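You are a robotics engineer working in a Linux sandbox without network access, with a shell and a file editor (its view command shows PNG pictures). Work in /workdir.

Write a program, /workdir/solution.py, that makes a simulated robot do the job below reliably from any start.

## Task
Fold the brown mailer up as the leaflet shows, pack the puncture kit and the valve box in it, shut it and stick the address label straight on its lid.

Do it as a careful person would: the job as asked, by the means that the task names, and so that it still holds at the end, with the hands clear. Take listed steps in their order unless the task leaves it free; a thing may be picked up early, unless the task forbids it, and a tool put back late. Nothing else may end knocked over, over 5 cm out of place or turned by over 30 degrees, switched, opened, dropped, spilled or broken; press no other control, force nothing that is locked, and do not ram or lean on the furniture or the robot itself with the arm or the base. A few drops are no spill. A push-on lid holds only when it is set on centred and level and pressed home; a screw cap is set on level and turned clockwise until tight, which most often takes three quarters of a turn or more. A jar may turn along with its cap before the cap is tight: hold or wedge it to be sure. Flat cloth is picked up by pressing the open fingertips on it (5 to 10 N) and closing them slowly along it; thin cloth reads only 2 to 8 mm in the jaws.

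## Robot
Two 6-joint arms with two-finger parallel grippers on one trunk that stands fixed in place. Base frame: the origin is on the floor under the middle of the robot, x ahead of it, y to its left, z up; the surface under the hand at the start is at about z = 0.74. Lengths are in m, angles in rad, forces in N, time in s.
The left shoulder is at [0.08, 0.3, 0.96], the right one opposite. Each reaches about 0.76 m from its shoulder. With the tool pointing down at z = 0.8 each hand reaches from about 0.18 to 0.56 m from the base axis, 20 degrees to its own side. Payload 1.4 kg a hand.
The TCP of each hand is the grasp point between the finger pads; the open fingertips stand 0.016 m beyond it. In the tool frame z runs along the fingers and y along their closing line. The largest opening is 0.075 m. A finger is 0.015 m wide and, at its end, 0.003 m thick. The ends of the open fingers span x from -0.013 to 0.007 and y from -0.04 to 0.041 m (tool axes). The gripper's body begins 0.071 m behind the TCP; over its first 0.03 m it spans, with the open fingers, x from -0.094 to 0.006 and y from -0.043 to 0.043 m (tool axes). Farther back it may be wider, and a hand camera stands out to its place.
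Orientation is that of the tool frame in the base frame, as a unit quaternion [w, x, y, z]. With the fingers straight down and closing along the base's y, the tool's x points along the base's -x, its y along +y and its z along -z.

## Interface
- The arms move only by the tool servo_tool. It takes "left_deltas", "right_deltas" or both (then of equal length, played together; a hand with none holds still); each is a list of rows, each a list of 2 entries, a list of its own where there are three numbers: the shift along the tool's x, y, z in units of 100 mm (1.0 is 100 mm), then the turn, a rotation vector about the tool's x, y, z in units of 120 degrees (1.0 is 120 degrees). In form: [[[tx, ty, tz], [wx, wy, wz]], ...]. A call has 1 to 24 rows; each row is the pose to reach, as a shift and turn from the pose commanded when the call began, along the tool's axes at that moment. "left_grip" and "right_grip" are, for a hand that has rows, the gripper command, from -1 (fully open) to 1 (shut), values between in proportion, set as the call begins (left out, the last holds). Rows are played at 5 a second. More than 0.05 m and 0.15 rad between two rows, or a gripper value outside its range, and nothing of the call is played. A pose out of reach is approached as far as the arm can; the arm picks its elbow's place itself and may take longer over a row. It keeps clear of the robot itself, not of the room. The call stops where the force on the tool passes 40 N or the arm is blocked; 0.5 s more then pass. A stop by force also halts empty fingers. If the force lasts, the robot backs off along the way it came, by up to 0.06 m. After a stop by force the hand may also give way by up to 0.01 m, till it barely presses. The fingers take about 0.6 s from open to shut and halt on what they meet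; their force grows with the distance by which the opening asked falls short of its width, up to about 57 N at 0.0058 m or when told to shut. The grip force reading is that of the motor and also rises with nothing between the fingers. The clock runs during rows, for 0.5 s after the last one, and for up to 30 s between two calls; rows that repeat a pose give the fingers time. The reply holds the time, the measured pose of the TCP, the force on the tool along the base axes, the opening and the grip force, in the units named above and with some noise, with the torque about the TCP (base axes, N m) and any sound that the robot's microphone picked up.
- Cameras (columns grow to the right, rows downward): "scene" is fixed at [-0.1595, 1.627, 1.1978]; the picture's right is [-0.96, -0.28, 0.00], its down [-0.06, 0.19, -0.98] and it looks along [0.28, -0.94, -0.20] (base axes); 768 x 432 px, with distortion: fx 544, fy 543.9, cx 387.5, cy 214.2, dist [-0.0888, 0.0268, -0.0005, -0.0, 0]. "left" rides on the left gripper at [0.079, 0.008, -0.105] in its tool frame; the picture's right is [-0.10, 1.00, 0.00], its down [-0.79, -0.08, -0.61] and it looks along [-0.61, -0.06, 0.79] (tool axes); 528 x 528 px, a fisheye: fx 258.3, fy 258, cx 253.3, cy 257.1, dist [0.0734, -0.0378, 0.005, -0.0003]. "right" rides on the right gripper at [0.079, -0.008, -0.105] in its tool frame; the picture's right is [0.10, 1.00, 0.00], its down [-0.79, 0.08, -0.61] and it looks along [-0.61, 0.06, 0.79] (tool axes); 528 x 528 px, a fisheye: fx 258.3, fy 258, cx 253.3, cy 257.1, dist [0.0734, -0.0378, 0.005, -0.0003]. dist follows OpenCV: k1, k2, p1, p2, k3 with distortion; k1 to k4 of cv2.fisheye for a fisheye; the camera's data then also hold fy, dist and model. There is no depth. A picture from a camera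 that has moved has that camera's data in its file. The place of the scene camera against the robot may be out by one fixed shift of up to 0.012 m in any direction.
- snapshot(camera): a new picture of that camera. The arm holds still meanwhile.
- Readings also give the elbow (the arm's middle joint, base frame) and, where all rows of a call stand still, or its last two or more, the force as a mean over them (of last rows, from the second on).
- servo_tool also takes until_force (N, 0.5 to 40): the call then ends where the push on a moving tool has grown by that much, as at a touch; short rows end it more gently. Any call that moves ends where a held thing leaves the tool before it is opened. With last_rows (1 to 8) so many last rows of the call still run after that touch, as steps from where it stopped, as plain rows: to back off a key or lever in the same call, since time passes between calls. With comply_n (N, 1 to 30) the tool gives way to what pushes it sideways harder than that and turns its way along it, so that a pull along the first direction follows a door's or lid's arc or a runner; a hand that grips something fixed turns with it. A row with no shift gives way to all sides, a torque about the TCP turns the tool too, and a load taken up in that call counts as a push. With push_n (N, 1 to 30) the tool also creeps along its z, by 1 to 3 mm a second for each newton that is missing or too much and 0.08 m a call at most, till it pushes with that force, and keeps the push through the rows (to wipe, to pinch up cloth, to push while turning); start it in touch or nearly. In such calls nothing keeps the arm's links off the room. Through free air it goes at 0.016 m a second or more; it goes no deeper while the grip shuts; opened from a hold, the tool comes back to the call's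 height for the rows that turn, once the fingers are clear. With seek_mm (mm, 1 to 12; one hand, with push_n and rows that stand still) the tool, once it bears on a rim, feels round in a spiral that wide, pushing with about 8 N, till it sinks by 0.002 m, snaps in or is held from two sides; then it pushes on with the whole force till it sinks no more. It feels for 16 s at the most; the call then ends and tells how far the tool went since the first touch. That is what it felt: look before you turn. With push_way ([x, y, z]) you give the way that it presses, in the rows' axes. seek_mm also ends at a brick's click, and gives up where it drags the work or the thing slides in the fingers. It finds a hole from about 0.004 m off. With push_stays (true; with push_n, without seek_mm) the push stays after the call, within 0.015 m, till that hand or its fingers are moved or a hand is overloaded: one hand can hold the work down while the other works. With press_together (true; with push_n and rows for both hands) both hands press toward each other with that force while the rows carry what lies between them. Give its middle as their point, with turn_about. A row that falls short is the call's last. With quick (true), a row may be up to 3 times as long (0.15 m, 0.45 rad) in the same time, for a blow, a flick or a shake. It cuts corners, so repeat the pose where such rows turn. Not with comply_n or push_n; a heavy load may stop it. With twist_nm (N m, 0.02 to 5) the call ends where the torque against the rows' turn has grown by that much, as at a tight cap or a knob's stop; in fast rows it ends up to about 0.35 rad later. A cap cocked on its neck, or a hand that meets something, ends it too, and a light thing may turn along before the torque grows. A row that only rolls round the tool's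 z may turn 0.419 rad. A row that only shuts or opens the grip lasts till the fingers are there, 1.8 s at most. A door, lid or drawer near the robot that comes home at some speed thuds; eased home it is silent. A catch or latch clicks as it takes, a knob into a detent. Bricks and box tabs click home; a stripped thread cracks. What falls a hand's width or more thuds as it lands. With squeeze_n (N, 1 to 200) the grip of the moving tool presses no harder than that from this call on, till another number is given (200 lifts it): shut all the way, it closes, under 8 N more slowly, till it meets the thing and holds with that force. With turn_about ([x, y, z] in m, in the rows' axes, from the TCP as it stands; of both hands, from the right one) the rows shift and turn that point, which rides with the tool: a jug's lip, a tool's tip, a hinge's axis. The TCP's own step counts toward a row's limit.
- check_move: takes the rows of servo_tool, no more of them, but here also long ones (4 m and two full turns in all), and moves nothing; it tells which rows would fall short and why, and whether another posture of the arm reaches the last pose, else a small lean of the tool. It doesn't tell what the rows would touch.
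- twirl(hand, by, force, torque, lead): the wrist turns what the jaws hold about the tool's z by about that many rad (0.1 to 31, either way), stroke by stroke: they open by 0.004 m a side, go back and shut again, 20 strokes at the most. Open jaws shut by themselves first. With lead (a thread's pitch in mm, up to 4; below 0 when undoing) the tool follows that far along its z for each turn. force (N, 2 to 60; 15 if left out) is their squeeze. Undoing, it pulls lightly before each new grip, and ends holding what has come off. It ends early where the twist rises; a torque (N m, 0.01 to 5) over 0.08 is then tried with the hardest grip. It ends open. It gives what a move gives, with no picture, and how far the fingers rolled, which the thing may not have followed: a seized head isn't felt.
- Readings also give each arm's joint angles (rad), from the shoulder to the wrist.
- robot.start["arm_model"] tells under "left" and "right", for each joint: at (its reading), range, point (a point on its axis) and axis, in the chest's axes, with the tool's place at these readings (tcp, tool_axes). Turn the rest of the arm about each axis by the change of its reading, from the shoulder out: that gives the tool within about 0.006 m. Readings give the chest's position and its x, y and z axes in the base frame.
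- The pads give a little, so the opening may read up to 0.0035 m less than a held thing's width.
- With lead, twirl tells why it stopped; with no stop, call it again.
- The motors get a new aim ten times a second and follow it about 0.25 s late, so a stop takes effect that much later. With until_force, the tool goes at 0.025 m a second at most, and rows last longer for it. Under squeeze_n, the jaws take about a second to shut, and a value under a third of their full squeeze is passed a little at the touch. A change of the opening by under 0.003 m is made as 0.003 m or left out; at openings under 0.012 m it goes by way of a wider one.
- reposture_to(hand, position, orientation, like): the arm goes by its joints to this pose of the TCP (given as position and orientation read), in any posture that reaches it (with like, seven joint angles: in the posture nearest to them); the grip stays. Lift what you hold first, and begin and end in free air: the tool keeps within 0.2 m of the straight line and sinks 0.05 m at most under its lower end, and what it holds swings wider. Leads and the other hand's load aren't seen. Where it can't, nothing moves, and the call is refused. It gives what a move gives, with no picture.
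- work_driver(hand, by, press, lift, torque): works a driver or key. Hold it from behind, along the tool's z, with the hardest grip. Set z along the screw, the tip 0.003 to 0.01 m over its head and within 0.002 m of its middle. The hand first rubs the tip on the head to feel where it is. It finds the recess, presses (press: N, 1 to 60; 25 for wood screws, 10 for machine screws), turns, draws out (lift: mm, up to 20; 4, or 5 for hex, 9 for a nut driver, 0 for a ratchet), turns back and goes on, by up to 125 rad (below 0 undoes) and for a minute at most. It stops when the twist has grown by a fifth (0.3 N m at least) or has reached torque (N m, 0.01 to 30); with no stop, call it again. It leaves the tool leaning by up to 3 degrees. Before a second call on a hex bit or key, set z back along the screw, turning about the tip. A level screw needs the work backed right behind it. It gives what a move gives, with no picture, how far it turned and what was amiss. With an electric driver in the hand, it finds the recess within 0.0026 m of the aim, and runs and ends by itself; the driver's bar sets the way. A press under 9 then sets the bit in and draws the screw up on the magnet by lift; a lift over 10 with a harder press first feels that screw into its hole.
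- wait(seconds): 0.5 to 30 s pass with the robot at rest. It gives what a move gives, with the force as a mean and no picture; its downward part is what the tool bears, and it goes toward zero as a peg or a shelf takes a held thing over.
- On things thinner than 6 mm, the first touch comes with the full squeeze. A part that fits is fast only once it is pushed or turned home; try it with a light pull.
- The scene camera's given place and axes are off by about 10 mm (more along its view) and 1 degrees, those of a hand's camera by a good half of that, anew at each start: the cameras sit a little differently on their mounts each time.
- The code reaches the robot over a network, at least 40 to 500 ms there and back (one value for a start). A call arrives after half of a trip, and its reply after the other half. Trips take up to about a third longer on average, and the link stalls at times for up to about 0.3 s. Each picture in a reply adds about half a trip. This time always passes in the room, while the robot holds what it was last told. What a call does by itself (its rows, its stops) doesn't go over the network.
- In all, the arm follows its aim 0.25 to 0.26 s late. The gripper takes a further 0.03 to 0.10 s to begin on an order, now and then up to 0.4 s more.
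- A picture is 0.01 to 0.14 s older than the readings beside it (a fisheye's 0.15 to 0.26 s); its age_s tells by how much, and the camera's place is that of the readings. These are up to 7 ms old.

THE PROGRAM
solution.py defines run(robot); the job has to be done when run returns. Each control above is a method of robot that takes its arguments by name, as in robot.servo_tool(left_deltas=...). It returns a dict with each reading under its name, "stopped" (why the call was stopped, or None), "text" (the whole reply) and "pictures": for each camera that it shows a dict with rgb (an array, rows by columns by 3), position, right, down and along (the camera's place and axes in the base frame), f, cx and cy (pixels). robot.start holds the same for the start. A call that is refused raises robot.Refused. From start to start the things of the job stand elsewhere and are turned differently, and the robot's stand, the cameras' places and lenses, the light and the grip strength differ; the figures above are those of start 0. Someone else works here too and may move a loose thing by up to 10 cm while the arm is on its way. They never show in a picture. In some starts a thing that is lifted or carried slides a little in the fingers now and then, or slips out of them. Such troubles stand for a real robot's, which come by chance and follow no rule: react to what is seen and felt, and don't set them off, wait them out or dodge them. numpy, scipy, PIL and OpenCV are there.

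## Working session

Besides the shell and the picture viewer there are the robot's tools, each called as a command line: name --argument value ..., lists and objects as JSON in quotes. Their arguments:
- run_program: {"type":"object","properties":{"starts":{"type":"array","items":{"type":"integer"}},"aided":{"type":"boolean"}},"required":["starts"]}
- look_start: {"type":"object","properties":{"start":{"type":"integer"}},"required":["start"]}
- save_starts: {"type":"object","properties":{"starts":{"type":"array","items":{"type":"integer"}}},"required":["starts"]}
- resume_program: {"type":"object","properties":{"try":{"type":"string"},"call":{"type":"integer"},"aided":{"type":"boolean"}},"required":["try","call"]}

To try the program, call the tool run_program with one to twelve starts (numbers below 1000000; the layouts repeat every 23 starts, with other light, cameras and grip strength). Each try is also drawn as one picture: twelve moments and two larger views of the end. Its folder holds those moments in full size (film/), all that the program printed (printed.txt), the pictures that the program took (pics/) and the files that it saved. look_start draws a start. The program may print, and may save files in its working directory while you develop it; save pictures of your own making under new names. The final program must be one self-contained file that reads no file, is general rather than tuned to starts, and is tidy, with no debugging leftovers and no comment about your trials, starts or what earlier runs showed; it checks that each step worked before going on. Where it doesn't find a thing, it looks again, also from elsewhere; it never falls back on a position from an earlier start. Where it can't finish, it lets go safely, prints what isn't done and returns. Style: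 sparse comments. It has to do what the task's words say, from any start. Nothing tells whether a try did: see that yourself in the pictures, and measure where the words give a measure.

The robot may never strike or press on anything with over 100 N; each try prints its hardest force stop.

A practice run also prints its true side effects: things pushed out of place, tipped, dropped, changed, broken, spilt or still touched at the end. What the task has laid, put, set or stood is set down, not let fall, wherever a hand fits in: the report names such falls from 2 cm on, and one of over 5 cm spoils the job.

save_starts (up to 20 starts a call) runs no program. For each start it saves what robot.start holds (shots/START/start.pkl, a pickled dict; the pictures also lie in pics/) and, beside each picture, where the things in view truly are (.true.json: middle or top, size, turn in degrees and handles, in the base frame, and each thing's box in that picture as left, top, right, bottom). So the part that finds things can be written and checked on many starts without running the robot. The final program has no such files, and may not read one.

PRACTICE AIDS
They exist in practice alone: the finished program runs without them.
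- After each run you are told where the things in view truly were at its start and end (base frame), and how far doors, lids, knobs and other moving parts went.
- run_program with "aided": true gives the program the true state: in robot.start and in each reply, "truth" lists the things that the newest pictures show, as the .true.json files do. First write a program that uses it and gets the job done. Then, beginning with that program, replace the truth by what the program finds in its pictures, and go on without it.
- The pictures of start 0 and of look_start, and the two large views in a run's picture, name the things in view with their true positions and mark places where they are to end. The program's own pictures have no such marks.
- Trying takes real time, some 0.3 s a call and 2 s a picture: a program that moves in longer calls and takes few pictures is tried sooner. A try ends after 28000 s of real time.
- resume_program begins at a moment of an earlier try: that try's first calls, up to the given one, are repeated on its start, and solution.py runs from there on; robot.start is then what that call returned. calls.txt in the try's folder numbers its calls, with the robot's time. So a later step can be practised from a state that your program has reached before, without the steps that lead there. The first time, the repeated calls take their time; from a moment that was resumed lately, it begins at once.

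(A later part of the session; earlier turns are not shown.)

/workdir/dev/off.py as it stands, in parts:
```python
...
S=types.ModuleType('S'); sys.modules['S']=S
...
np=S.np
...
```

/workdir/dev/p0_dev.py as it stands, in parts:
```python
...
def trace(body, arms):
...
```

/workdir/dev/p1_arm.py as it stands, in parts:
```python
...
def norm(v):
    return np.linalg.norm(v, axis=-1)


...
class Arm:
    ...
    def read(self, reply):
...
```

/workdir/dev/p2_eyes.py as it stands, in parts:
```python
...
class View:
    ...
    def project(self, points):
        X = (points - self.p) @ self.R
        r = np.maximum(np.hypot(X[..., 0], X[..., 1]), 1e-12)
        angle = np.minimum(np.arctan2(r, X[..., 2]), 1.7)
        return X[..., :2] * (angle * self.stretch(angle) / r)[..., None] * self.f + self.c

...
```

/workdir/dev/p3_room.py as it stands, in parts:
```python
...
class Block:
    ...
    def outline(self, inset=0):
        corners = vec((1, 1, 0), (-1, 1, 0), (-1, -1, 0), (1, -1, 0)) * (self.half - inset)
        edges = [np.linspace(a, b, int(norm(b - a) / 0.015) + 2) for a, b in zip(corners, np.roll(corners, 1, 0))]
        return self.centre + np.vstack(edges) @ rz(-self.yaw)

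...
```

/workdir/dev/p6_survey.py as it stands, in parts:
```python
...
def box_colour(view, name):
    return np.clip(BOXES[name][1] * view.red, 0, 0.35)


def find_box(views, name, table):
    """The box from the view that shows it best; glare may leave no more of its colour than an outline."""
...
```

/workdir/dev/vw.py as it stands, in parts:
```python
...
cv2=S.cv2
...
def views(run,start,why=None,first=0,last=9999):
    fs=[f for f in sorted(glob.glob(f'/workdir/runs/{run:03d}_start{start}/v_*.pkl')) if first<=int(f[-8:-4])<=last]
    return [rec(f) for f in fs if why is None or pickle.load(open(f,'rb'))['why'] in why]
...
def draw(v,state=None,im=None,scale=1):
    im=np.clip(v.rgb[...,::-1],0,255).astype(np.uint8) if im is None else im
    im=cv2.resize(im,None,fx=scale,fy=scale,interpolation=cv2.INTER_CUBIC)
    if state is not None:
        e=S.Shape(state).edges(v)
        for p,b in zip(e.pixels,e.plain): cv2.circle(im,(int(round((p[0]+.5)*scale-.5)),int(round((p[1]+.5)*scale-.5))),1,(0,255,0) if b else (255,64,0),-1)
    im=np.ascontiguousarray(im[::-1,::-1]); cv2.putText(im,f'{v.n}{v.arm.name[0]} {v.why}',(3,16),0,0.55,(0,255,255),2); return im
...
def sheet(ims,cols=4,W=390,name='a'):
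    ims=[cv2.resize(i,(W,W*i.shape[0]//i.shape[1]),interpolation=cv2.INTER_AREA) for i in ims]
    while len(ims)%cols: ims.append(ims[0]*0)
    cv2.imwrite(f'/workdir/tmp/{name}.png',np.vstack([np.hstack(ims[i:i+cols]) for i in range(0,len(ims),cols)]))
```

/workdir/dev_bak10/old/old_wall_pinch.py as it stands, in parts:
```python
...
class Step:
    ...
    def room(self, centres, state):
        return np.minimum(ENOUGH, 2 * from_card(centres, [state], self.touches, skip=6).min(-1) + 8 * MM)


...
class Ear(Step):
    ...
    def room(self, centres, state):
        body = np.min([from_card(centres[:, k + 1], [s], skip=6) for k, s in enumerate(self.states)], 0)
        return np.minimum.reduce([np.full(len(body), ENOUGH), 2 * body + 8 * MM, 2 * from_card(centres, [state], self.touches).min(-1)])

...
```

```bash
cd /workdir/runs && awk '/PLAN Roll inner_l/{f=1} /SEEN/{if(f)exit} f' 076_start0/log.txt | grep -v "^ *route\| snap [a-z]* $" | sed 's/  */ /g' | cut -c1-190 | head -40; echo; awk '/PLAN Label/{f=1} /PLAN Dab label/{if(f)exit} f' 076_start0/log.txt | grep -v "^ *route\| snap [a-z]* $" | sed 's/  */ /g' | cut -c1-230 | head -64
```

```text
PLAN Roll inner_l 20.5 left [-1, 5, 30] seat [(25, -88), -1, 30]
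643 l [-176.9 -150. 231.9] e [1.6 0.1 1.9] F [-1. 2. 0.] g 40.6/0 
645 r [ 24.9 -61.6 69.7] e [-0.1 0.1 1.1] F [ 4. -4. -0.] g 36.4/0 
 fit 0.93 [148] off [ 2.8 -0.3] -0.5 {'top_r': (90, 93), 'inner_r': (90, 86)}
647 r [ 25.4 -62.7 68.9] e [ 0.4 -1. 0.4] F [-3. 1. -0.] g 36.4/0 
648 r [ 25.4 -61.2 30.1] e [0.4 0.3 1.5] F [ 0. -0. 1.] g 36.4/0 
649 r [ 25.9 -61.9 28.1] e [ 0.9 -0.3 -0.5] F [ 1. -1. 2.] g 2.6/24 mailer=(415, 159, 741, -91, 0)
650 r [ 24.1 -61.8 29.9] e [-0.9 -0. 1.3] F [-2. 2. 3.] g 2.6/24 mailer=(415, 159, 742, -91, 0)
651 l [-216.4 -0.9 15.3] e [ 1.4 -1.1 -1.1] F [0. 1. 1.] g 0.0/39 
652 snap left mailer=(415, 160, 742, -91, 0)
 fit 0.94 [144] off [ 3.5 -0.3] 0.6 {'top_r': (90, 93), 'inner_r': (90, 86), 'top_l': (-4, 0), 'inner_l': (4, 0)}
653 l [-216.5 -0.7 15.1] e [ 1.4 -0.9 -1.3] F [0. 0. 1.] g 0.0/39 
654 l [-212.5 -1.6 5.2] e [-0.6 -1.8 -0.2] F [-1. -0. 1.] g 0.0/38 
655 r [ 29.5 -64.9 55.6] e [ 4.5 -3.3 -7. ] F [ 1. -0. -2.] g 2.6/24 mailer=(411, 156, 767, -90, 1) outer_l=1
656 l [-188.1 -1.9 4.5] e [ 0.8 -2.1 -0.9] F [-2. 1. -1.] g 0.0/38 
657 r [ 23.4 -62.8 32.6] e [-1.6 -1.2 4. ] F [ 2. -1. 14.] g 2.6/24 mailer=(412, 158, 742, -90, 0) inner_l=3 front=90 top_l=4 outer_l=7
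658 l [-191.9 -0.9 10.1] e [ 1.7 -1.1 -0.8] F [ 1. -1. -0.] g 0.0/38 outer_l=8
659 l [-182.6 -0.2 39.3] e [-1.1 -0.4 -2.1] F [-4. 1. -1.] g 0.0/39 inner_l=8 top_l=9 outer_l=17
660 l [-161.1 -0.2 68.5] e [ 1. -0.4 0.5] F [-3. 2. -2.] g 9.9/0 inner_l=10 top_l=11 outer_l=37
661 l [-143.8 -0.5 80.5] e [ 1.1 -0.7 -1. ] F [-3. 2. -1.] g 29.9/0 inner_l=7 top_l=8 outer_l=57
662 l [-137.2 4.6 83.4] e [-13.9 4.4 -2.9] F [-8. 2. -1.] g 49.4/0 w[0.9 2.8 1.6] mailer=(415, 155, 742, -92, 0) inner_l=6 outer_l=65
663 l [-129.6 20.7 79.8] e [-35.7 20.5 -1.7] F [-12. 1. 3.] g 65.8/0 w[3.6 6.8 4.8] mailer=(422, 143, 741, -97, 0) inner_l=2 top_l=4 outer_l=68
664 l [-118.7 31. 78.1] e [-42.5 30.8 6.7] F [-14. 2. 5.] g 68.1/0 w[5.8 6.4 6.1] mailer=(425, 131, 741, -99, 0) inner_l=5 top_l=6 outer_l=66
665 l [-79.3 16.4 68.6] e [-10.9 16.2 6.1] F [-1. 2. 4.] g 65.0/0 w[3.5 3.7 1. ] mailer=(424, 131, 742, -97, 0) top_l=22 inner_l=6 outer_l=90 front_ear_l=91 lid=5
666 l [-82.3 16. 59.2] e [-18.6 15.8 12.8] F [-9. -7. 15.] g 57.7/0 w[3.2 1.3 2.5] mailer=(424, 131, 741, -97, 0) inner_l=2 outer_l=91 front_ear_l=92 back_ear_l=93
667 l [-77.1 14.9 57.4] e [-9.8 14.7 29.1] F [ -9. -15. 29.] g 46.3/0 w[ 3.4 -0.4 0.6] top_l=26 front_ear_l=93
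668 l [-72.1 18.4 64.6] e [-1.2 18.2 42.7] F [-1. -1. 4.] g 35.1/0 w[ 4.1 -3.5 -0.5] mailer=(425, 131, 742, -97, 0) top_l=17 outer_l=90 front_ear_l=91 back_ear_l=92
 !! stopped in row 3 (left hand): the force on the tool passed its limit at 42 N (the readings are from after the stop); the commanded pose is now the measured one ['stopped in row 3 (left h
SNAG Snag stopped in row 3 (left hand): the force on the tool passed its limit at 42 N (the readings are from after the stop); the commanded pose is now the measured one
669 l [-75.3 17.3 63.4] e [-0.4 0.3 0.1] F [ 0. -0. 4.] g 35.1/0 front_ear_l=90
670 l [-78.7 -4.2 86.3] e [-1.2 -1.8 -5.9] F [0. 2. 0.] g 35.1/0 mailer=(425, 132, 741, -96, 0) inner_l=3 top_l=15 front_ear_l=89 outer_l=86
671 r [ 45.7 -57.3 25.8] e [-0.4 -0.5 -0.3] F [-2. 2. 0.] g 16.6/0 mailer=(426, 105, 742, -92, 0) top_l=14 outer_l=71 front_ear_l=88
672 r [ 62.5 -60.3 51.1] e [ 0.6 -3. -6.2] F [-2. 2. -1.] g 16.6/0 mailer=(421, 90, 741, -90, 0) inner_l=2 top_l=13 outer_l=63
673 l [-177.8 -152.2 225. ] e [ 1.5 -2.4 -5. ] F [ 1. 0. -2.] g 35.4/0 mailer=(420, 88, 741, -89, 0) outer_l=50 top_l=11 inner_l=1
675 r [320.9 -12.1 155.2] e [-179.8 132.9 -74.8] F [-2. 3. 0.] g 16.6/0 w[10.7 8.2 42. ] 
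676 r [ 502. -139.2 229. ] e [ 1.3 5.9 -1. ] F [-1. 2. 1.] g 16.6/0 
678 r [293.4 -0.2 203. ] e [282.7 55.4 10. ] F [ 1. -1. 0.] g 16.6/0 w[-22.5 -13.1 -67.1] 
679 r [ 10.6 -54.3 193. ] e [-0.1 1.3 0. ] F [ 2. -1. -1.] g 16.6/0 
681 l [-104.5 -10.7 166. ] e [-0.9 -1.6 -0.5] F [-1. 2. -0.] g 35.4/0 
 amiss {'top_l'} 0.8477508650519031

PLAN Label label 24.3 right ['[-1, 0, 10]', 30, 45] seat [-0. 25. 60.] (60, 20, -30)
976 l [-195.9 -78.7 205.8] e [ 76.3 51.9 -24.2] F [ 1. 1. -0.] g 69.7/0 w[-14.3 -9.9 56. ] 
977 l [-272.1 -128.7 230.1] e [0. 1.9 0.1] F [1. 2. 1.] g 69.7/0 
978 r [168.1 -32.4 119.8] e [ 0. 0.8 -0.1] F [-2. 0. -0.] g 35.9/0 
 label 0.9574468085106383 [ 430. -119.7 816.4] -106.98011881418672
980 r [170.5 -32.5 95.6] e [-0.1 0.2 -0.7] F [ 0. -0. 1.] g 35.9/0 
 label 0.967032967032967 [ 429.8 -119.4 816. ] -106.94032146618052
982 r [174.7 -21. 73.4] e [ 0.8 1.5 -0.5] F [ 1. -2. 0.] g 35.9/0 
983 r [172.2 -21.6 74.7] e [-1.6 0.8 0.8] F [ 0. 1. -2.] g 35.9/0 
984 r [175.4 -24. 73.4] e [ 1.5 -1.5 -0.5] F [-1. 2. -1.] g 35.9/0 
985 r [177.5 -14. 93.9] e [ 0.1 -1.9 -1. ] F [-1. -2. -2.] g 35.9/0 label=(430, -120, 824, -107, 0)
986 r [177.3 -12. 96.2] e [-0.1 0. 1.3] F [-1. 1. -0.] g 0.8/1 label=(437, -122, 832, -107, 0)
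987 r [187.7 14.8 191.3] e [ 1.1 -0.1 -0.6] F [-0. -1. -1.] g 0.8/0 label=(425, -117, 815, -107, 0)
{'name': 'address label', 'centre': [0.425, -0.117, 0.815], 'size': [0.076, 0.114, 0.0], 'yaw': -107.0, 'tilt': 0, 'foot_top_z': [0.814, 0.816]}
990 r [ 12.2 0.9 176.1] e [0.1 0.8 0.8] F [ 1. -0. 0.] g 0.8/0 
 fit 0.95 [257] off [ 3.4 -0.4] -0.3 {'tuck': (91, 94), 'top_r': (90, 93), 'inner_r': (90, 87), 'top_l': (90, 82), 'inner_l': (90, 97)}
992 r [ 12.9 0.4 143.2] e [ 0.8 0.3 -0.1] F [0. 1. 0.] g 0.8/0 
993 r [ 12.3 -34.3 71.7] e [ 0.2 -0.5 0.1] F [-0. 1. 1.] g 0.8/0 
{'name': 'address label', 'centre': [0.425, -0.117, 0.815], 'size': [0.076, 0.114, 0.0], 'yaw': -107.0, 'tilt': 0, 'foot_top_z': [0.814, 0.816]}
996 l [ 0.7 28.5 71.2] e [0.8 3.1 1.4] F [-2. -2. -0.] g 0.0/44 lid=84
997 l [-0.2 24.7 68.9] e [-0.1 -0.7 -0.9] F [-0. -1. 0.] g 0.0/44 
 fit 0.89 [116] off [ 3.3 -0.5] -0.3 {'tuck': (91, 94), 'top_r': (90, 93), 'inner_r': (90, 87), 'top_l': (90, 82), 'inner_l': (90, 97)}
999 l [-0.1 24.6 68.9] e [ 0. -0.8 -0.8] F [-1. -0. 1.] g 0.0/44 
1000 l [ 3.5 26. 66. ] e [3.6 0.6 6.2] F [-3. 1. 14.] g 0.0/44 w[ 0.4 -1.5 -0.7] 
1001 r [ 12.5 -30.1 75.8] e [0.4 3.6 4.2] F [ 1. -1. 3.] g 15.6/0 w[ 1.5 0.5 -0.7] tuck=95 back=91
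1002 r [ 12.8 -77.2 76.6] e [ 0.7 0.9 -0.7] F [-1. 1. -0.] g 15.6/0 
1003 r [283. -38.7 147.1] e [-124.2 112.1 -82.9] F [ 0. -2. -2.] g 15.6/0 w[ 17.4 -16.8 49.1] 
1004 r [ 408.1 -150.6 230.5] e [1. 0.2 0.5] F [-1. -1. -2.] g 15.6/0 
1005 l [-15.1 20.4 81.5] e [ 2.3 -3.2 -2.7] F [ 0. 1. -1.] g 0.0/44 mailer=(405, 71, 741, -88, 0)
1006 l [-102.4 75.2 112.3] e [0.3 0.7 0.5] F [1. 0. 2.] g 0.0/44 
1008 r [ 64. 29.2 170.8] e [ 0.1 -1.3 -0.4] F [ 2. -4. -1.] g 15.6/0 
 amiss set() 0.965
 SEEN 0.96 [408. 71.6 -88. ] {'tuck': 91} off [3. 0.6] -0.0 {'tuck': (91, 95), 'top_r': (90, 93), 'inner_r': (90, 87), 'top_l': (90, 82), 'inner_l': (90, 97)} clicks 4
 on lid 0.030395136778115502 [ 17.4 -10. ] -4.2677976547548315
 on lid 0.038461538461538464 [ 18.2 -12.5] -3.760041961781649
MARK m38 1010
PLAN Label label 24.4 right ['[-1, 0, 10]', 30, 45] seat [-0. 25. 60.] (60, 20, -30)
1011 l [-272. -128. 229.8] e [ 1. 0.7 -0.2] F [-0. 1. 2.] g 0.0/44 
1012 r [169.1 -32.7 120.6] e [ 0.3 0.2 -0.3] F [-1. 2. -1.] g 35.6/0 
 label 0.967741935483871 [ 426.3 -117.9 816.6] -107.59477776212813
1014 r [168. -34.5 96.3] e [ 0.6 -0.3 -0.3] F [-1. 1. 2.] g 35.6/0 
 label 0.989010989010989 [ 426. -117.6 816.5] -107.4004057938039
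1016 r [170.9 -24.1 73.8] e [ 0. 0.2 -0.6] F [ 1. -2. 1.] g 35.6/0 
1017 r [175.3 -13.3 94.7] e [ 0.9 0.6 -0.7] F [ 0. -1. -2.] g 35.6/0 label=(427, -118, 827, -107, 12)
1018 r [175.3 -9.6 97.9] e [0.8 4.2 2.5] F [-0. 0. 1.] g 0.5/10 label=(434, -120, 837, -108, 15)
1019 r [184.6 13.5 191.2] e [ 0.7 0.5 -1.2] F [-0. 0. -1.] g 0.5/10 label=(434, -119, 900, -107, 67)
1021 snap right label=(434, -119, 900, -107, 66)
{'name': 'address label', 'centre': [0.434, -0.119, 0.9], 'size': [0.076, 0.114, 0.0], 'yaw': -107.0, 'tilt': 66, 'foot_top_z': [0.848, 0.951]}
1022 r [ 13.1 0.6 174.2] e [ 1. 0.5 -1. ] F [ 2. -1. 0.] g 0.5/10 label=(423, 55, 885, -88, 55)
 fit 0.96 [306] off [2.5 0.2] -0.2 {'tuck': (91, 95), 'top_r': (90, 93), 'inner_r': (90, 87), 'top_l': (90, 82), 'inner_l': (90, 97)}
1024 r [ 11.9 -0. 143.7] e [-0.1 -0.1 0.4] F [0. 1. 2.] g 0.5/10 label=(422, 55, 854, -88, 55)
1025 r [ 12. -32. 77.8] e [-0.1 1.7 6.2] F [ 0. -1. 2.] g 0.5/10 mailer=(406, 72, 741, -88, 0) label=(408, 53, 816, -88, 5)
1027 snap right kit=(395, 42, 751, -178, 0)
{'name': 'address label', 'centre': [0.408, 0.053, 0.816], 'size': [0.076, 0.114, 0.0], 'yaw': -88.0, 'tilt': 5, 'foot_top_z': [0.799, 0.833]}
1028 l [ 0.9 28.3 71.4] e [1. 2.9 1.6] F [-1. -2. 0.] g 0.0/43 
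1029 l [ 0.6 26.8 69.8] e [0.7 1.4 0. ] F [0. 0. 0.] g 0.0/44 
 fit 0.95 [121] off [ 1.5 -0.6] -0.2 {'tuck': (91, 95), 'top_r': (90, 93), 'inner_r': (90, 87), 'top_l': (90, 82), 'inner_l': (90, 97)}
1031 l [ 0.3 26.6 69.6] e [ 0.4 1.2 -0.2] F [-0. 1. 1.] g 0.0/44 
1032 l [ 2.8 26.2 66.8] e [2.9 0.8 7. ] F [-3. 1. 14.] g 0.0/44 w[-0. -1.4 -0.2] 
1033 r [ 12.3 -31.6 76.5] e [0. 2.1 4.9] F [ 2. -0. 3.] g 16.4/0 label=(405, 53, 812, -88, 5)
1034 r [ 12.8 -77.9 75.7] e [ 0.7 0.1 -1.5] F [-1. 0. -1.] g 16.4/0 label=(403, 53, 806, -88, 5)
1035 r [283. -41. 147.8] e [-123.8 109.6 -82.2] F [-1. 1. -1.] g 16.4/0 w[ 17. -17. 49.1] label=(403, 53, 805, -88, 5)
1036 r [ 407.4 -151.4 230.8] e [ 0.6 -0.8 0.8] F [-0. -0. -1.] g 16.4/0 
1037 l [-15. 20.4 81.8] e [ 2.4 -3.1 -2.4] F [ 0. 1. -1.] g 0.0/44 
```

```bash
cd /workdir/runs && for s in 0 3 8; do echo == $s; awk '/PLAN Back/{f=1} /SEEN/{if(f)exit} f' 076_start$s/log.txt | grep -E "back=|lid=|bear" | sed 's/  */ /g; s/ w\[[^]]*\]//; s/ g [0-9./]*//' | awk '/bear/{print p, $0; p=""; next} {if(p)print p; p=$0} END{print p}' | cut -c1-190 | head -16; done
```

```text
== 0
226 l [-91.2 167.8 27. ] e [-1.2 -2.6 1.1] F [-0. 4. -1.] back=34
227 l [-84.6 147.1 60.3] e [-0.8 -2. 0.9] F [-1. 3. -0.] mailer=(372, 160, 745, -52, 2) wing_l=1 outer_r=2 lid=1 back=47  bear 1.5
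228 l [-75.6 110.5 84.9] e [-3.7 -1.4 -1.8] F [-0. 3. -1.] mailer=(372, 160, 744, -52, 2) wing_l=4 lid=3 back=64  bear 1.2
229 l [-54.8 79.6 96.1] e [-1.3 4.2 -1.6] F [ 1. 3. -1.] mailer=(372, 160, 745, -52, 2) wing_l=1 lid=4 back_ear_r=-1 back=81  bear 1.2
230 l [-36.8 46.1 90.1] e [-1.7 0.5 -0.8] F [ 1. 4. -0.] mailer=(372, 160, 742, -52, 0) outer_r=0 back=102  bear 2.2
231 l [-21.2 18.2 70.7] e [-4.4 -5.1 -0.8] F [-0. 2. 1.] back=125  bear 2.8
232 l [-16.1 8.8 48.3] e [ -9.4 -16.2 10.6] F [-4. -1. 8.] mailer=(372, 160, 741, -52, 0) back=140 lid=12 back_ear_r=-7 back_ear_l=-7  bear 4.8
233 l [-16. 3.8 41.1] e [-11. -18.8 19.4] F [-7. 4. 15.] back=145 lid=19 wing_r=0 back_ear_r=-17 front=79 wing_l=0 back_ear_l=-17  bear 7.0
234 l [-15.2 2.9 39.7] e [-10.2 -19.6 18. ] F [-6. 5. 18.] back=148 lid=14 back_ear_r=-26 front=78 back_ear_l=-26  bear 10.0
236 l [-50.8 76.1 100.2] e [2.7 0.7 2.5] F [ 0. -3. 0.] lid=8 back_ear_l=-41 back_ear_r=-41 back=100
== 3
269 l [-85.4 166.6 36.3] e [ 3.9 -1.1 4. ] F [-1. 0. -1.] mailer=(483, 58, 742, 11, 0) wing_l=1 back=38
270 l [-83.7 141.4 67.7] e [-0.6 -3.6 3.9] F [-1. 1. -2.] wing_l=2 lid=1 back=52  bear 1.5
271 l [-71. 105.7 89.2] e [-0.7 -1.4 0.1] F [-0. 1. -2.] wing_l=3 lid=4 back=66  bear 0.8
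272 l [-57.9 78.5 90. ] e [-5.7 5.9 -8. ] F [-2. 2. -0.] mailer=(483, 57, 742, 11, 0) wing_l=1 back=80  bear 0.7
273 l [-34.2 41.3 89.9] e [-0.1 -0.9 0.3] F [-2. 2. 0.] back=101  bear 2.3
274 l [-23.1 17.1 69.1] e [-7. -3.8 -0.4] F [-2. 2. 2.] back=122  bear 2.5
275 l [-15.5 12.2 46.4] e [ -9. -11.8 10.8] F [-3. 2. 4.] mailer=(483, 57, 741, 11, 0) back=137 back_ear_l=-3 back_ear_r=-2  bear 3.9
276 l [-15.3 4.9 40. ] e [-10.3 -17. 20.1] F [-4. 5. 14.] back=143 lid=14 back_ear_l=-11 back_ear_r=-10  bear 6.9
277 l [-14.3 3.1 38.6] e [ -9.3 -18.8 18.8] F [-3. 2. 12.] back=146 lid=12 back_ear_l=-20 back_ear_r=-20  bear 9.9
279 l [-71.4 107.6 87.7] e [-1.1 0.6 -1.3] F [ 2. -1. 0.] mailer=(483, 58, 742, 11, 0) back_ear_l=-19 lid=2 back=90
== 8
172 r [ 87.4 166.5 36.3] e [-0.7 -0.4 3. ] F [-1. 2. -1.] mailer=(371, 126, 741, -142, 0) back=35
173 r [ 80.2 139.5 68.8] e [-2.1 -2.8 3.1] F [-2. 0. -2.] mailer=(371, 126, 742, -142, 0) wing_r=1 lid=1 back=53  bear 1.5
174 r [ 67.3 105.6 90.8] e [-2.5 3. 0.1] F [ 0. 2. -1.] mailer=(371, 126, 744, -142, 2) wing_r=2 outer_l=2 lid=3 back=67  bear 0.7
175 r [51.8 75. 96.7] e [-0. 2.7 -1.3] F [2. 1. 0.] mailer=(370, 126, 742, -142, 0) outer_l=0 back_ear_l=-1 back=86  bear 1.3
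176 r [31.7 41.9 92. ] e [-2.1 -1.9 2.3] F [2. 1. 1.] lid=4 back=106  bear 2.2
177 r [14. 20. 74.3] e [-1.9 -3. 3.6] F [2. 1. 2.] back=124  bear 2.5
178 r [ 9.8 10.9 47.4] e [ 3.3 -14.2 10.7] F [7. 3. 8.] mailer=(370, 126, 741, -142, 0) back=141 lid=12 back_ear_l=-7 back_ear_r=-7  bear 5.4
179 r [ 3.2 7.3 42.9] e [ -1.8 -14.7 22.7] F [ 9. 4. 14.] back=146 lid=18 back_ear_l=-18 back_ear_r=-18  bear 7.9
180 r [ 2.2 6.2 42.2] e [ -2.8 -15.8 22. ] F [ 6. 4. 14.] mailer=(370, 126, 741, -143, 0) back=148 lid=14 back_ear_l=-26 wing_r=0 back_ear_r=-26  bear 10.1
182 r [ 67. 102.3 92.9] e [-2.7 -0.3 2.2] F [-3. 0. -2.] back_ear_r=-33 back_ear_l=-33 lid=6 back=96 front=71
```

```bash
cd /workdir/runs && grep -B32 -A22 "SNAG Missing" 076_start8/log.txt | grep -v "^ *route\| snap [a-z]* $" | sed 's/  */ /g' | cut -c1-170 | tail -42; awk '/PLAN Dab lid/{f=1} /PLAN Label/{f=0} f' 076_start8/log.txt | grep "try\|PLAN" | head
```

```text
370 l [-81. 31.7 66. ] e [ 0.1 1. -0. ] F [-1. -2. 0.] g 36.1/0 
371 l [-81.8 26.6 26.3] e [-0.3 0.6 0.2] F [0. 1. 1.] g 36.1/0 
372 l [-82. 26.1 25.2] e [-0.5 0.1 -0.9] F [ 1. -1. 3.] g 2.7/22 mailer=(394, 67, 742, -105, 0)
373 l [-80.4 24.3 20.6] e [1.1 1.7 0.4] F [0. 1. 4.] g 2.7/22 mailer=(394, 67, 741, -105, 0) back=92
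375 l [-80.8 22.7 19.2] e [ 0.7 0.1 -1. ] F [-0. 1. 2.] g 2.7/22 mailer=(394, 67, 742, -105, 0)
376 l [-80.6 22.1 18.4] e [ 0.9 -0.5 -1.7] F [-0. 0. 1.] g 40.7/0 mailer=(394, 67, 741, -105, 0)
377 l [-81. 23.6 65.9] e [0.4 3.2 0.8] F [ 1. -1. -2.] g 40.7/0 
378 l [-26.3 -3.7 131.2] e [-75.8 46.5 -27.3] F [-2. -3. -0.] g 40.7/0 w[ 17.4 -20. 67.7] 
379 l [ 50.3 -48. 158.9] e [0.7 2.2 0.4] F [-1. -3. -0.] g 40.7/0 
381 r [177.8 45.4 211.2] e [-1.1 -0.1 -3. ] F [1. 0. 1.] g 0.0/35 
 amiss set() 0.9625935162094763
 SEEN 0.96 [ 400.2 72.6 -104.2] {'back': 92} off [6.2 5.6] 0.8 {'top_r': (-3, 0)} clicks 0
 box puncture kit 0
 box valve box 0
MARK m15 383
 try [420. 40. -90.] lack 32.0
 try [420. 160. -90.] lack -4.9
PLAN aside valve box 38 (np.float64(27.010380562999316), (180, 30, -12))
384 r [430.8 -22.9 231.2] e [-1.1 1.8 1.2] F [-1. -2. -2.] g 0.0/35 
385 l [-93.9 -46.3 127.4] e [ 79.2 -23.2 72.4] F [ 1. 2. -1.] g 74.9/0 w[ -9.6 18.2 -53.7] 
386 l [-171. -22. 53.9] e [ 2. 1.1 -1.1] F [ 1. -1. 1.] g 74.9/0 
 fit 0.99 [136] off [7.1 4.9] 0.6 {}
388 l [-171.6 -21.6 55. ] e [1.4 1.5 0. ] F [ 1. -3. -1.] g 74.9/0 
 box valve box 0
SNAG Missing valve box
389 l [-171.7 -21.5 55.1] e [1.4 1.6 0.1] F [-0. -3. 0.] g 74.9/0 
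390 l [-228.2 -193. 229.3] e [-1.1 0.6 -0.7] F [ 0. -0. -2.] g 74.9/0 
391 l [-228.3 -192.9 229.4] e [-1.2 0.6 -0.6] F [ 1. 1. -1.] g 74.9/0 
393 l [-234.2 -133. 291.7] e [-1.8 -0. 1.7] F [-1. -1. -1.] g 74.9/0 
395 l [-129.2 -12.9 298.6] e [-0.5 0.6 -1.4] F [-1. -0. 0.] g 74.9/0 
397 l [ 32.2 -33.2 261.3] e [0.8 1.3 1.3] F [-2. -1. -2.] g 74.9/0 
399 l [-227.4 -192.4 231. ] e [-0.3 1.2 1. ] F [-1. 2. 1.] g 74.9/0 
400 r [431. -22. 232.9] e [-0.5 2.8 2.9] F [0. 0. 0.] g 74.9/0 
402 r [406.7 33.4 291.9] e [-0.3 2.6 1.9] F [ 0. -1. -2.] g 74.9/0 
PLAN Dab lid 24.7 left (90, 0, 0) seat 
    try [420.  40. -90.] lack 8.2
    try [360.  25. -90.] lack -3.6
PLAN Slide 17.1 [358.2  21.7 -88.2] [360.  25. -90.] 3 3
```

```bash
cd /workdir/runs && grep "box=\|box valve\|sight valve" 076_start8/log.txt | sed 's/.*\(box=([^)]*)\).*/\1/' | head -40 | tr '\n' ';' | cut -c1-1200; cat > /workdir/tmp/t2.py <<'EOF'
exec(open('/workdir/dev/vw.py').read())
vs=views(76,8,None,380,396)
sheet([draw(v) for v in vs[:6]],3,420)
EOF
python3 /workdir/tmp/t2.py
```

```text
box=(320, 325, 748, -172, 0);  box valve box 3.5800770524197385;  box valve box 13.130428991612915;  sight valve box [-1.3  4.5  0.1];box=(320, 326, 748, -171, 0);box=(321, 327, 766, -171, 0);box=(422, 497, 766, -155, 0);box=(422, 498, 761, -155, 0);box=(426, 500, 748, -155, 0);  box valve box 12.825822340339458;  sight valve box [1.5 2.8 0.2];  box valve box 0;  box valve box 2.2337340595447737;  box valve box 0;  box valve box 0.4472090989097201;  box valve box 0;  box valve box 0.34050080331015914;  box valve box 0;  box valve box 1.4999227652586609;  box valve box 0.6055545880214946;  box valve box 0.43795996893840733;  box valve box 0;  box valve box 2.19632542446026;  box valve box 0;  box valve box 0.5181790621537495;  box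 valve box 0.5181790621537495;  box valve box 0;  box valve box 0;  box valve box 2.444851934719874;  box valve box 0.5085389238419917;  box valve box 2.9995346780344505;  box valve box 0.9695598390785345;  box valve box 0.5298522266724178;  box valve box 0.5298522266724178;  box valve box 0.9228228175990573;  box valve box 0.9228228175990573;  box valve box 1.2702604798371528;  box valve box 1.7086280188859824;  box valve box 16.148938767161965;  sight val
```

View /workdir/tmp/a.png

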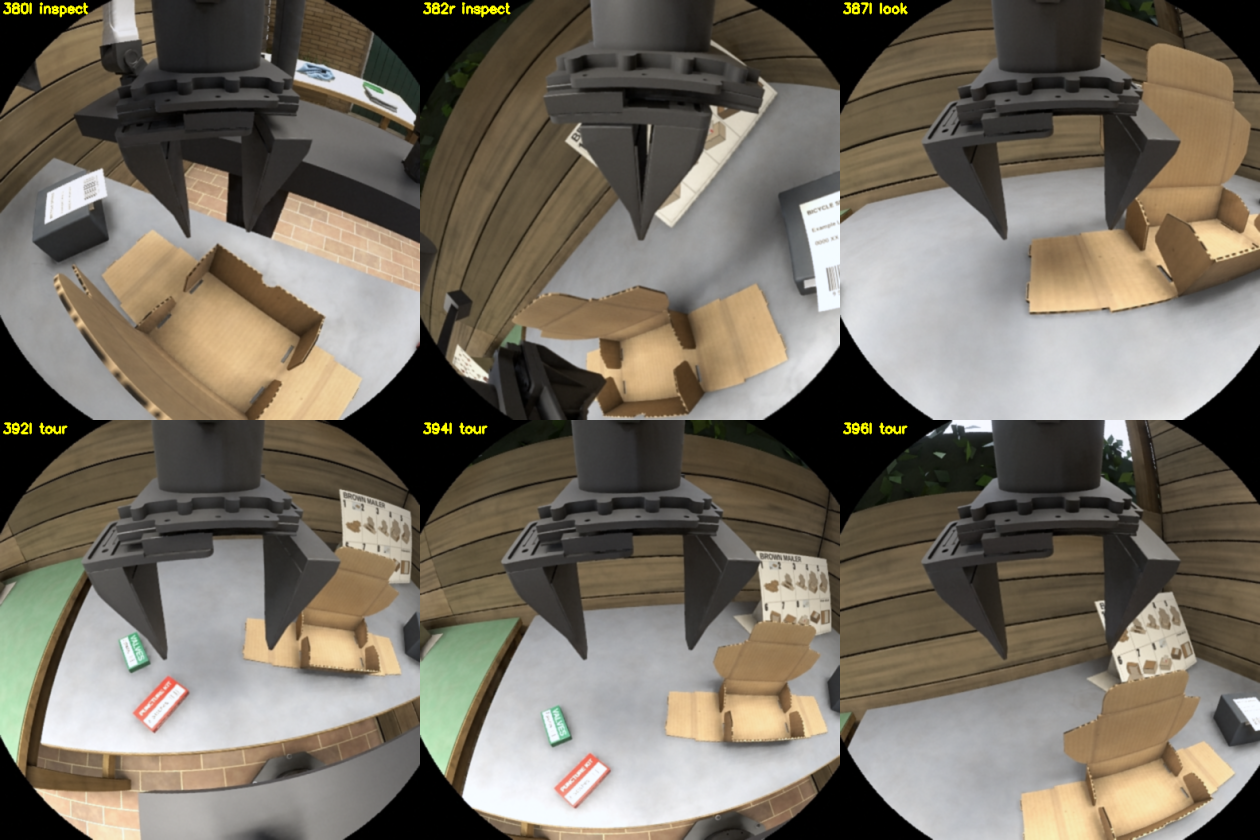

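```bash
cd /workdir/runs && cat > /workdir/tmp/t2.py <<'EOF'
exec(open('/workdir/dev/vw.py').read())
S.log=lambda *a:None
np.set_printoptions(precision=3,suppress=True)
bad=[]
for v in views(76,8,('inspect',),60,383):
    b=S.find_box([v],'valve box',v.J.room.table)
    if b is not None:
        sh=b.trace(v,S.box_colour(v,'valve box'),0.05,(3,))
        d=np.linalg.norm(b.centre[:2]-[0.426,0.5])
        print(v.n,b.centre,round(d,3),round(sh,2),round(np.linalg.norm(b.centre-v.p),2))
        if d>0.05:
            im=draw(v); p=v.project(b.outline())
            for q in p: cv2.circle(im,(527-int(q[0]),527-int(q[1])),1,(0,0,255),-1)
            bad.append(im)
if bad: sheet(bad[:3],3,500)
EOF
python3 /workdir/tmp/t2.py
```

```text
67 [0.428 0.5   0.749] 0.002 0.97 0.46
111 [0.427 0.507 0.747] 0.007 0.67 0.61
160 [0.428 0.507 0.747] 0.007 0.65 0.67
218 [0.424 0.504 0.748] 0.005 1.0 0.57
236 [0.429 0.513 0.748] 0.013 0.72 0.61
251 [0.426 0.513 0.747] 0.013 0.68 0.64
311 [0.428 0.512 0.748] 0.012 0.67 0.57
313 [0.43  0.508 0.75 ] 0.009 1.0 0.48
361 [0.432 0.243 0.748] 0.257 0.56 0.33
363 [0.426 0.508 0.748] 0.008 0.65 0.76
```

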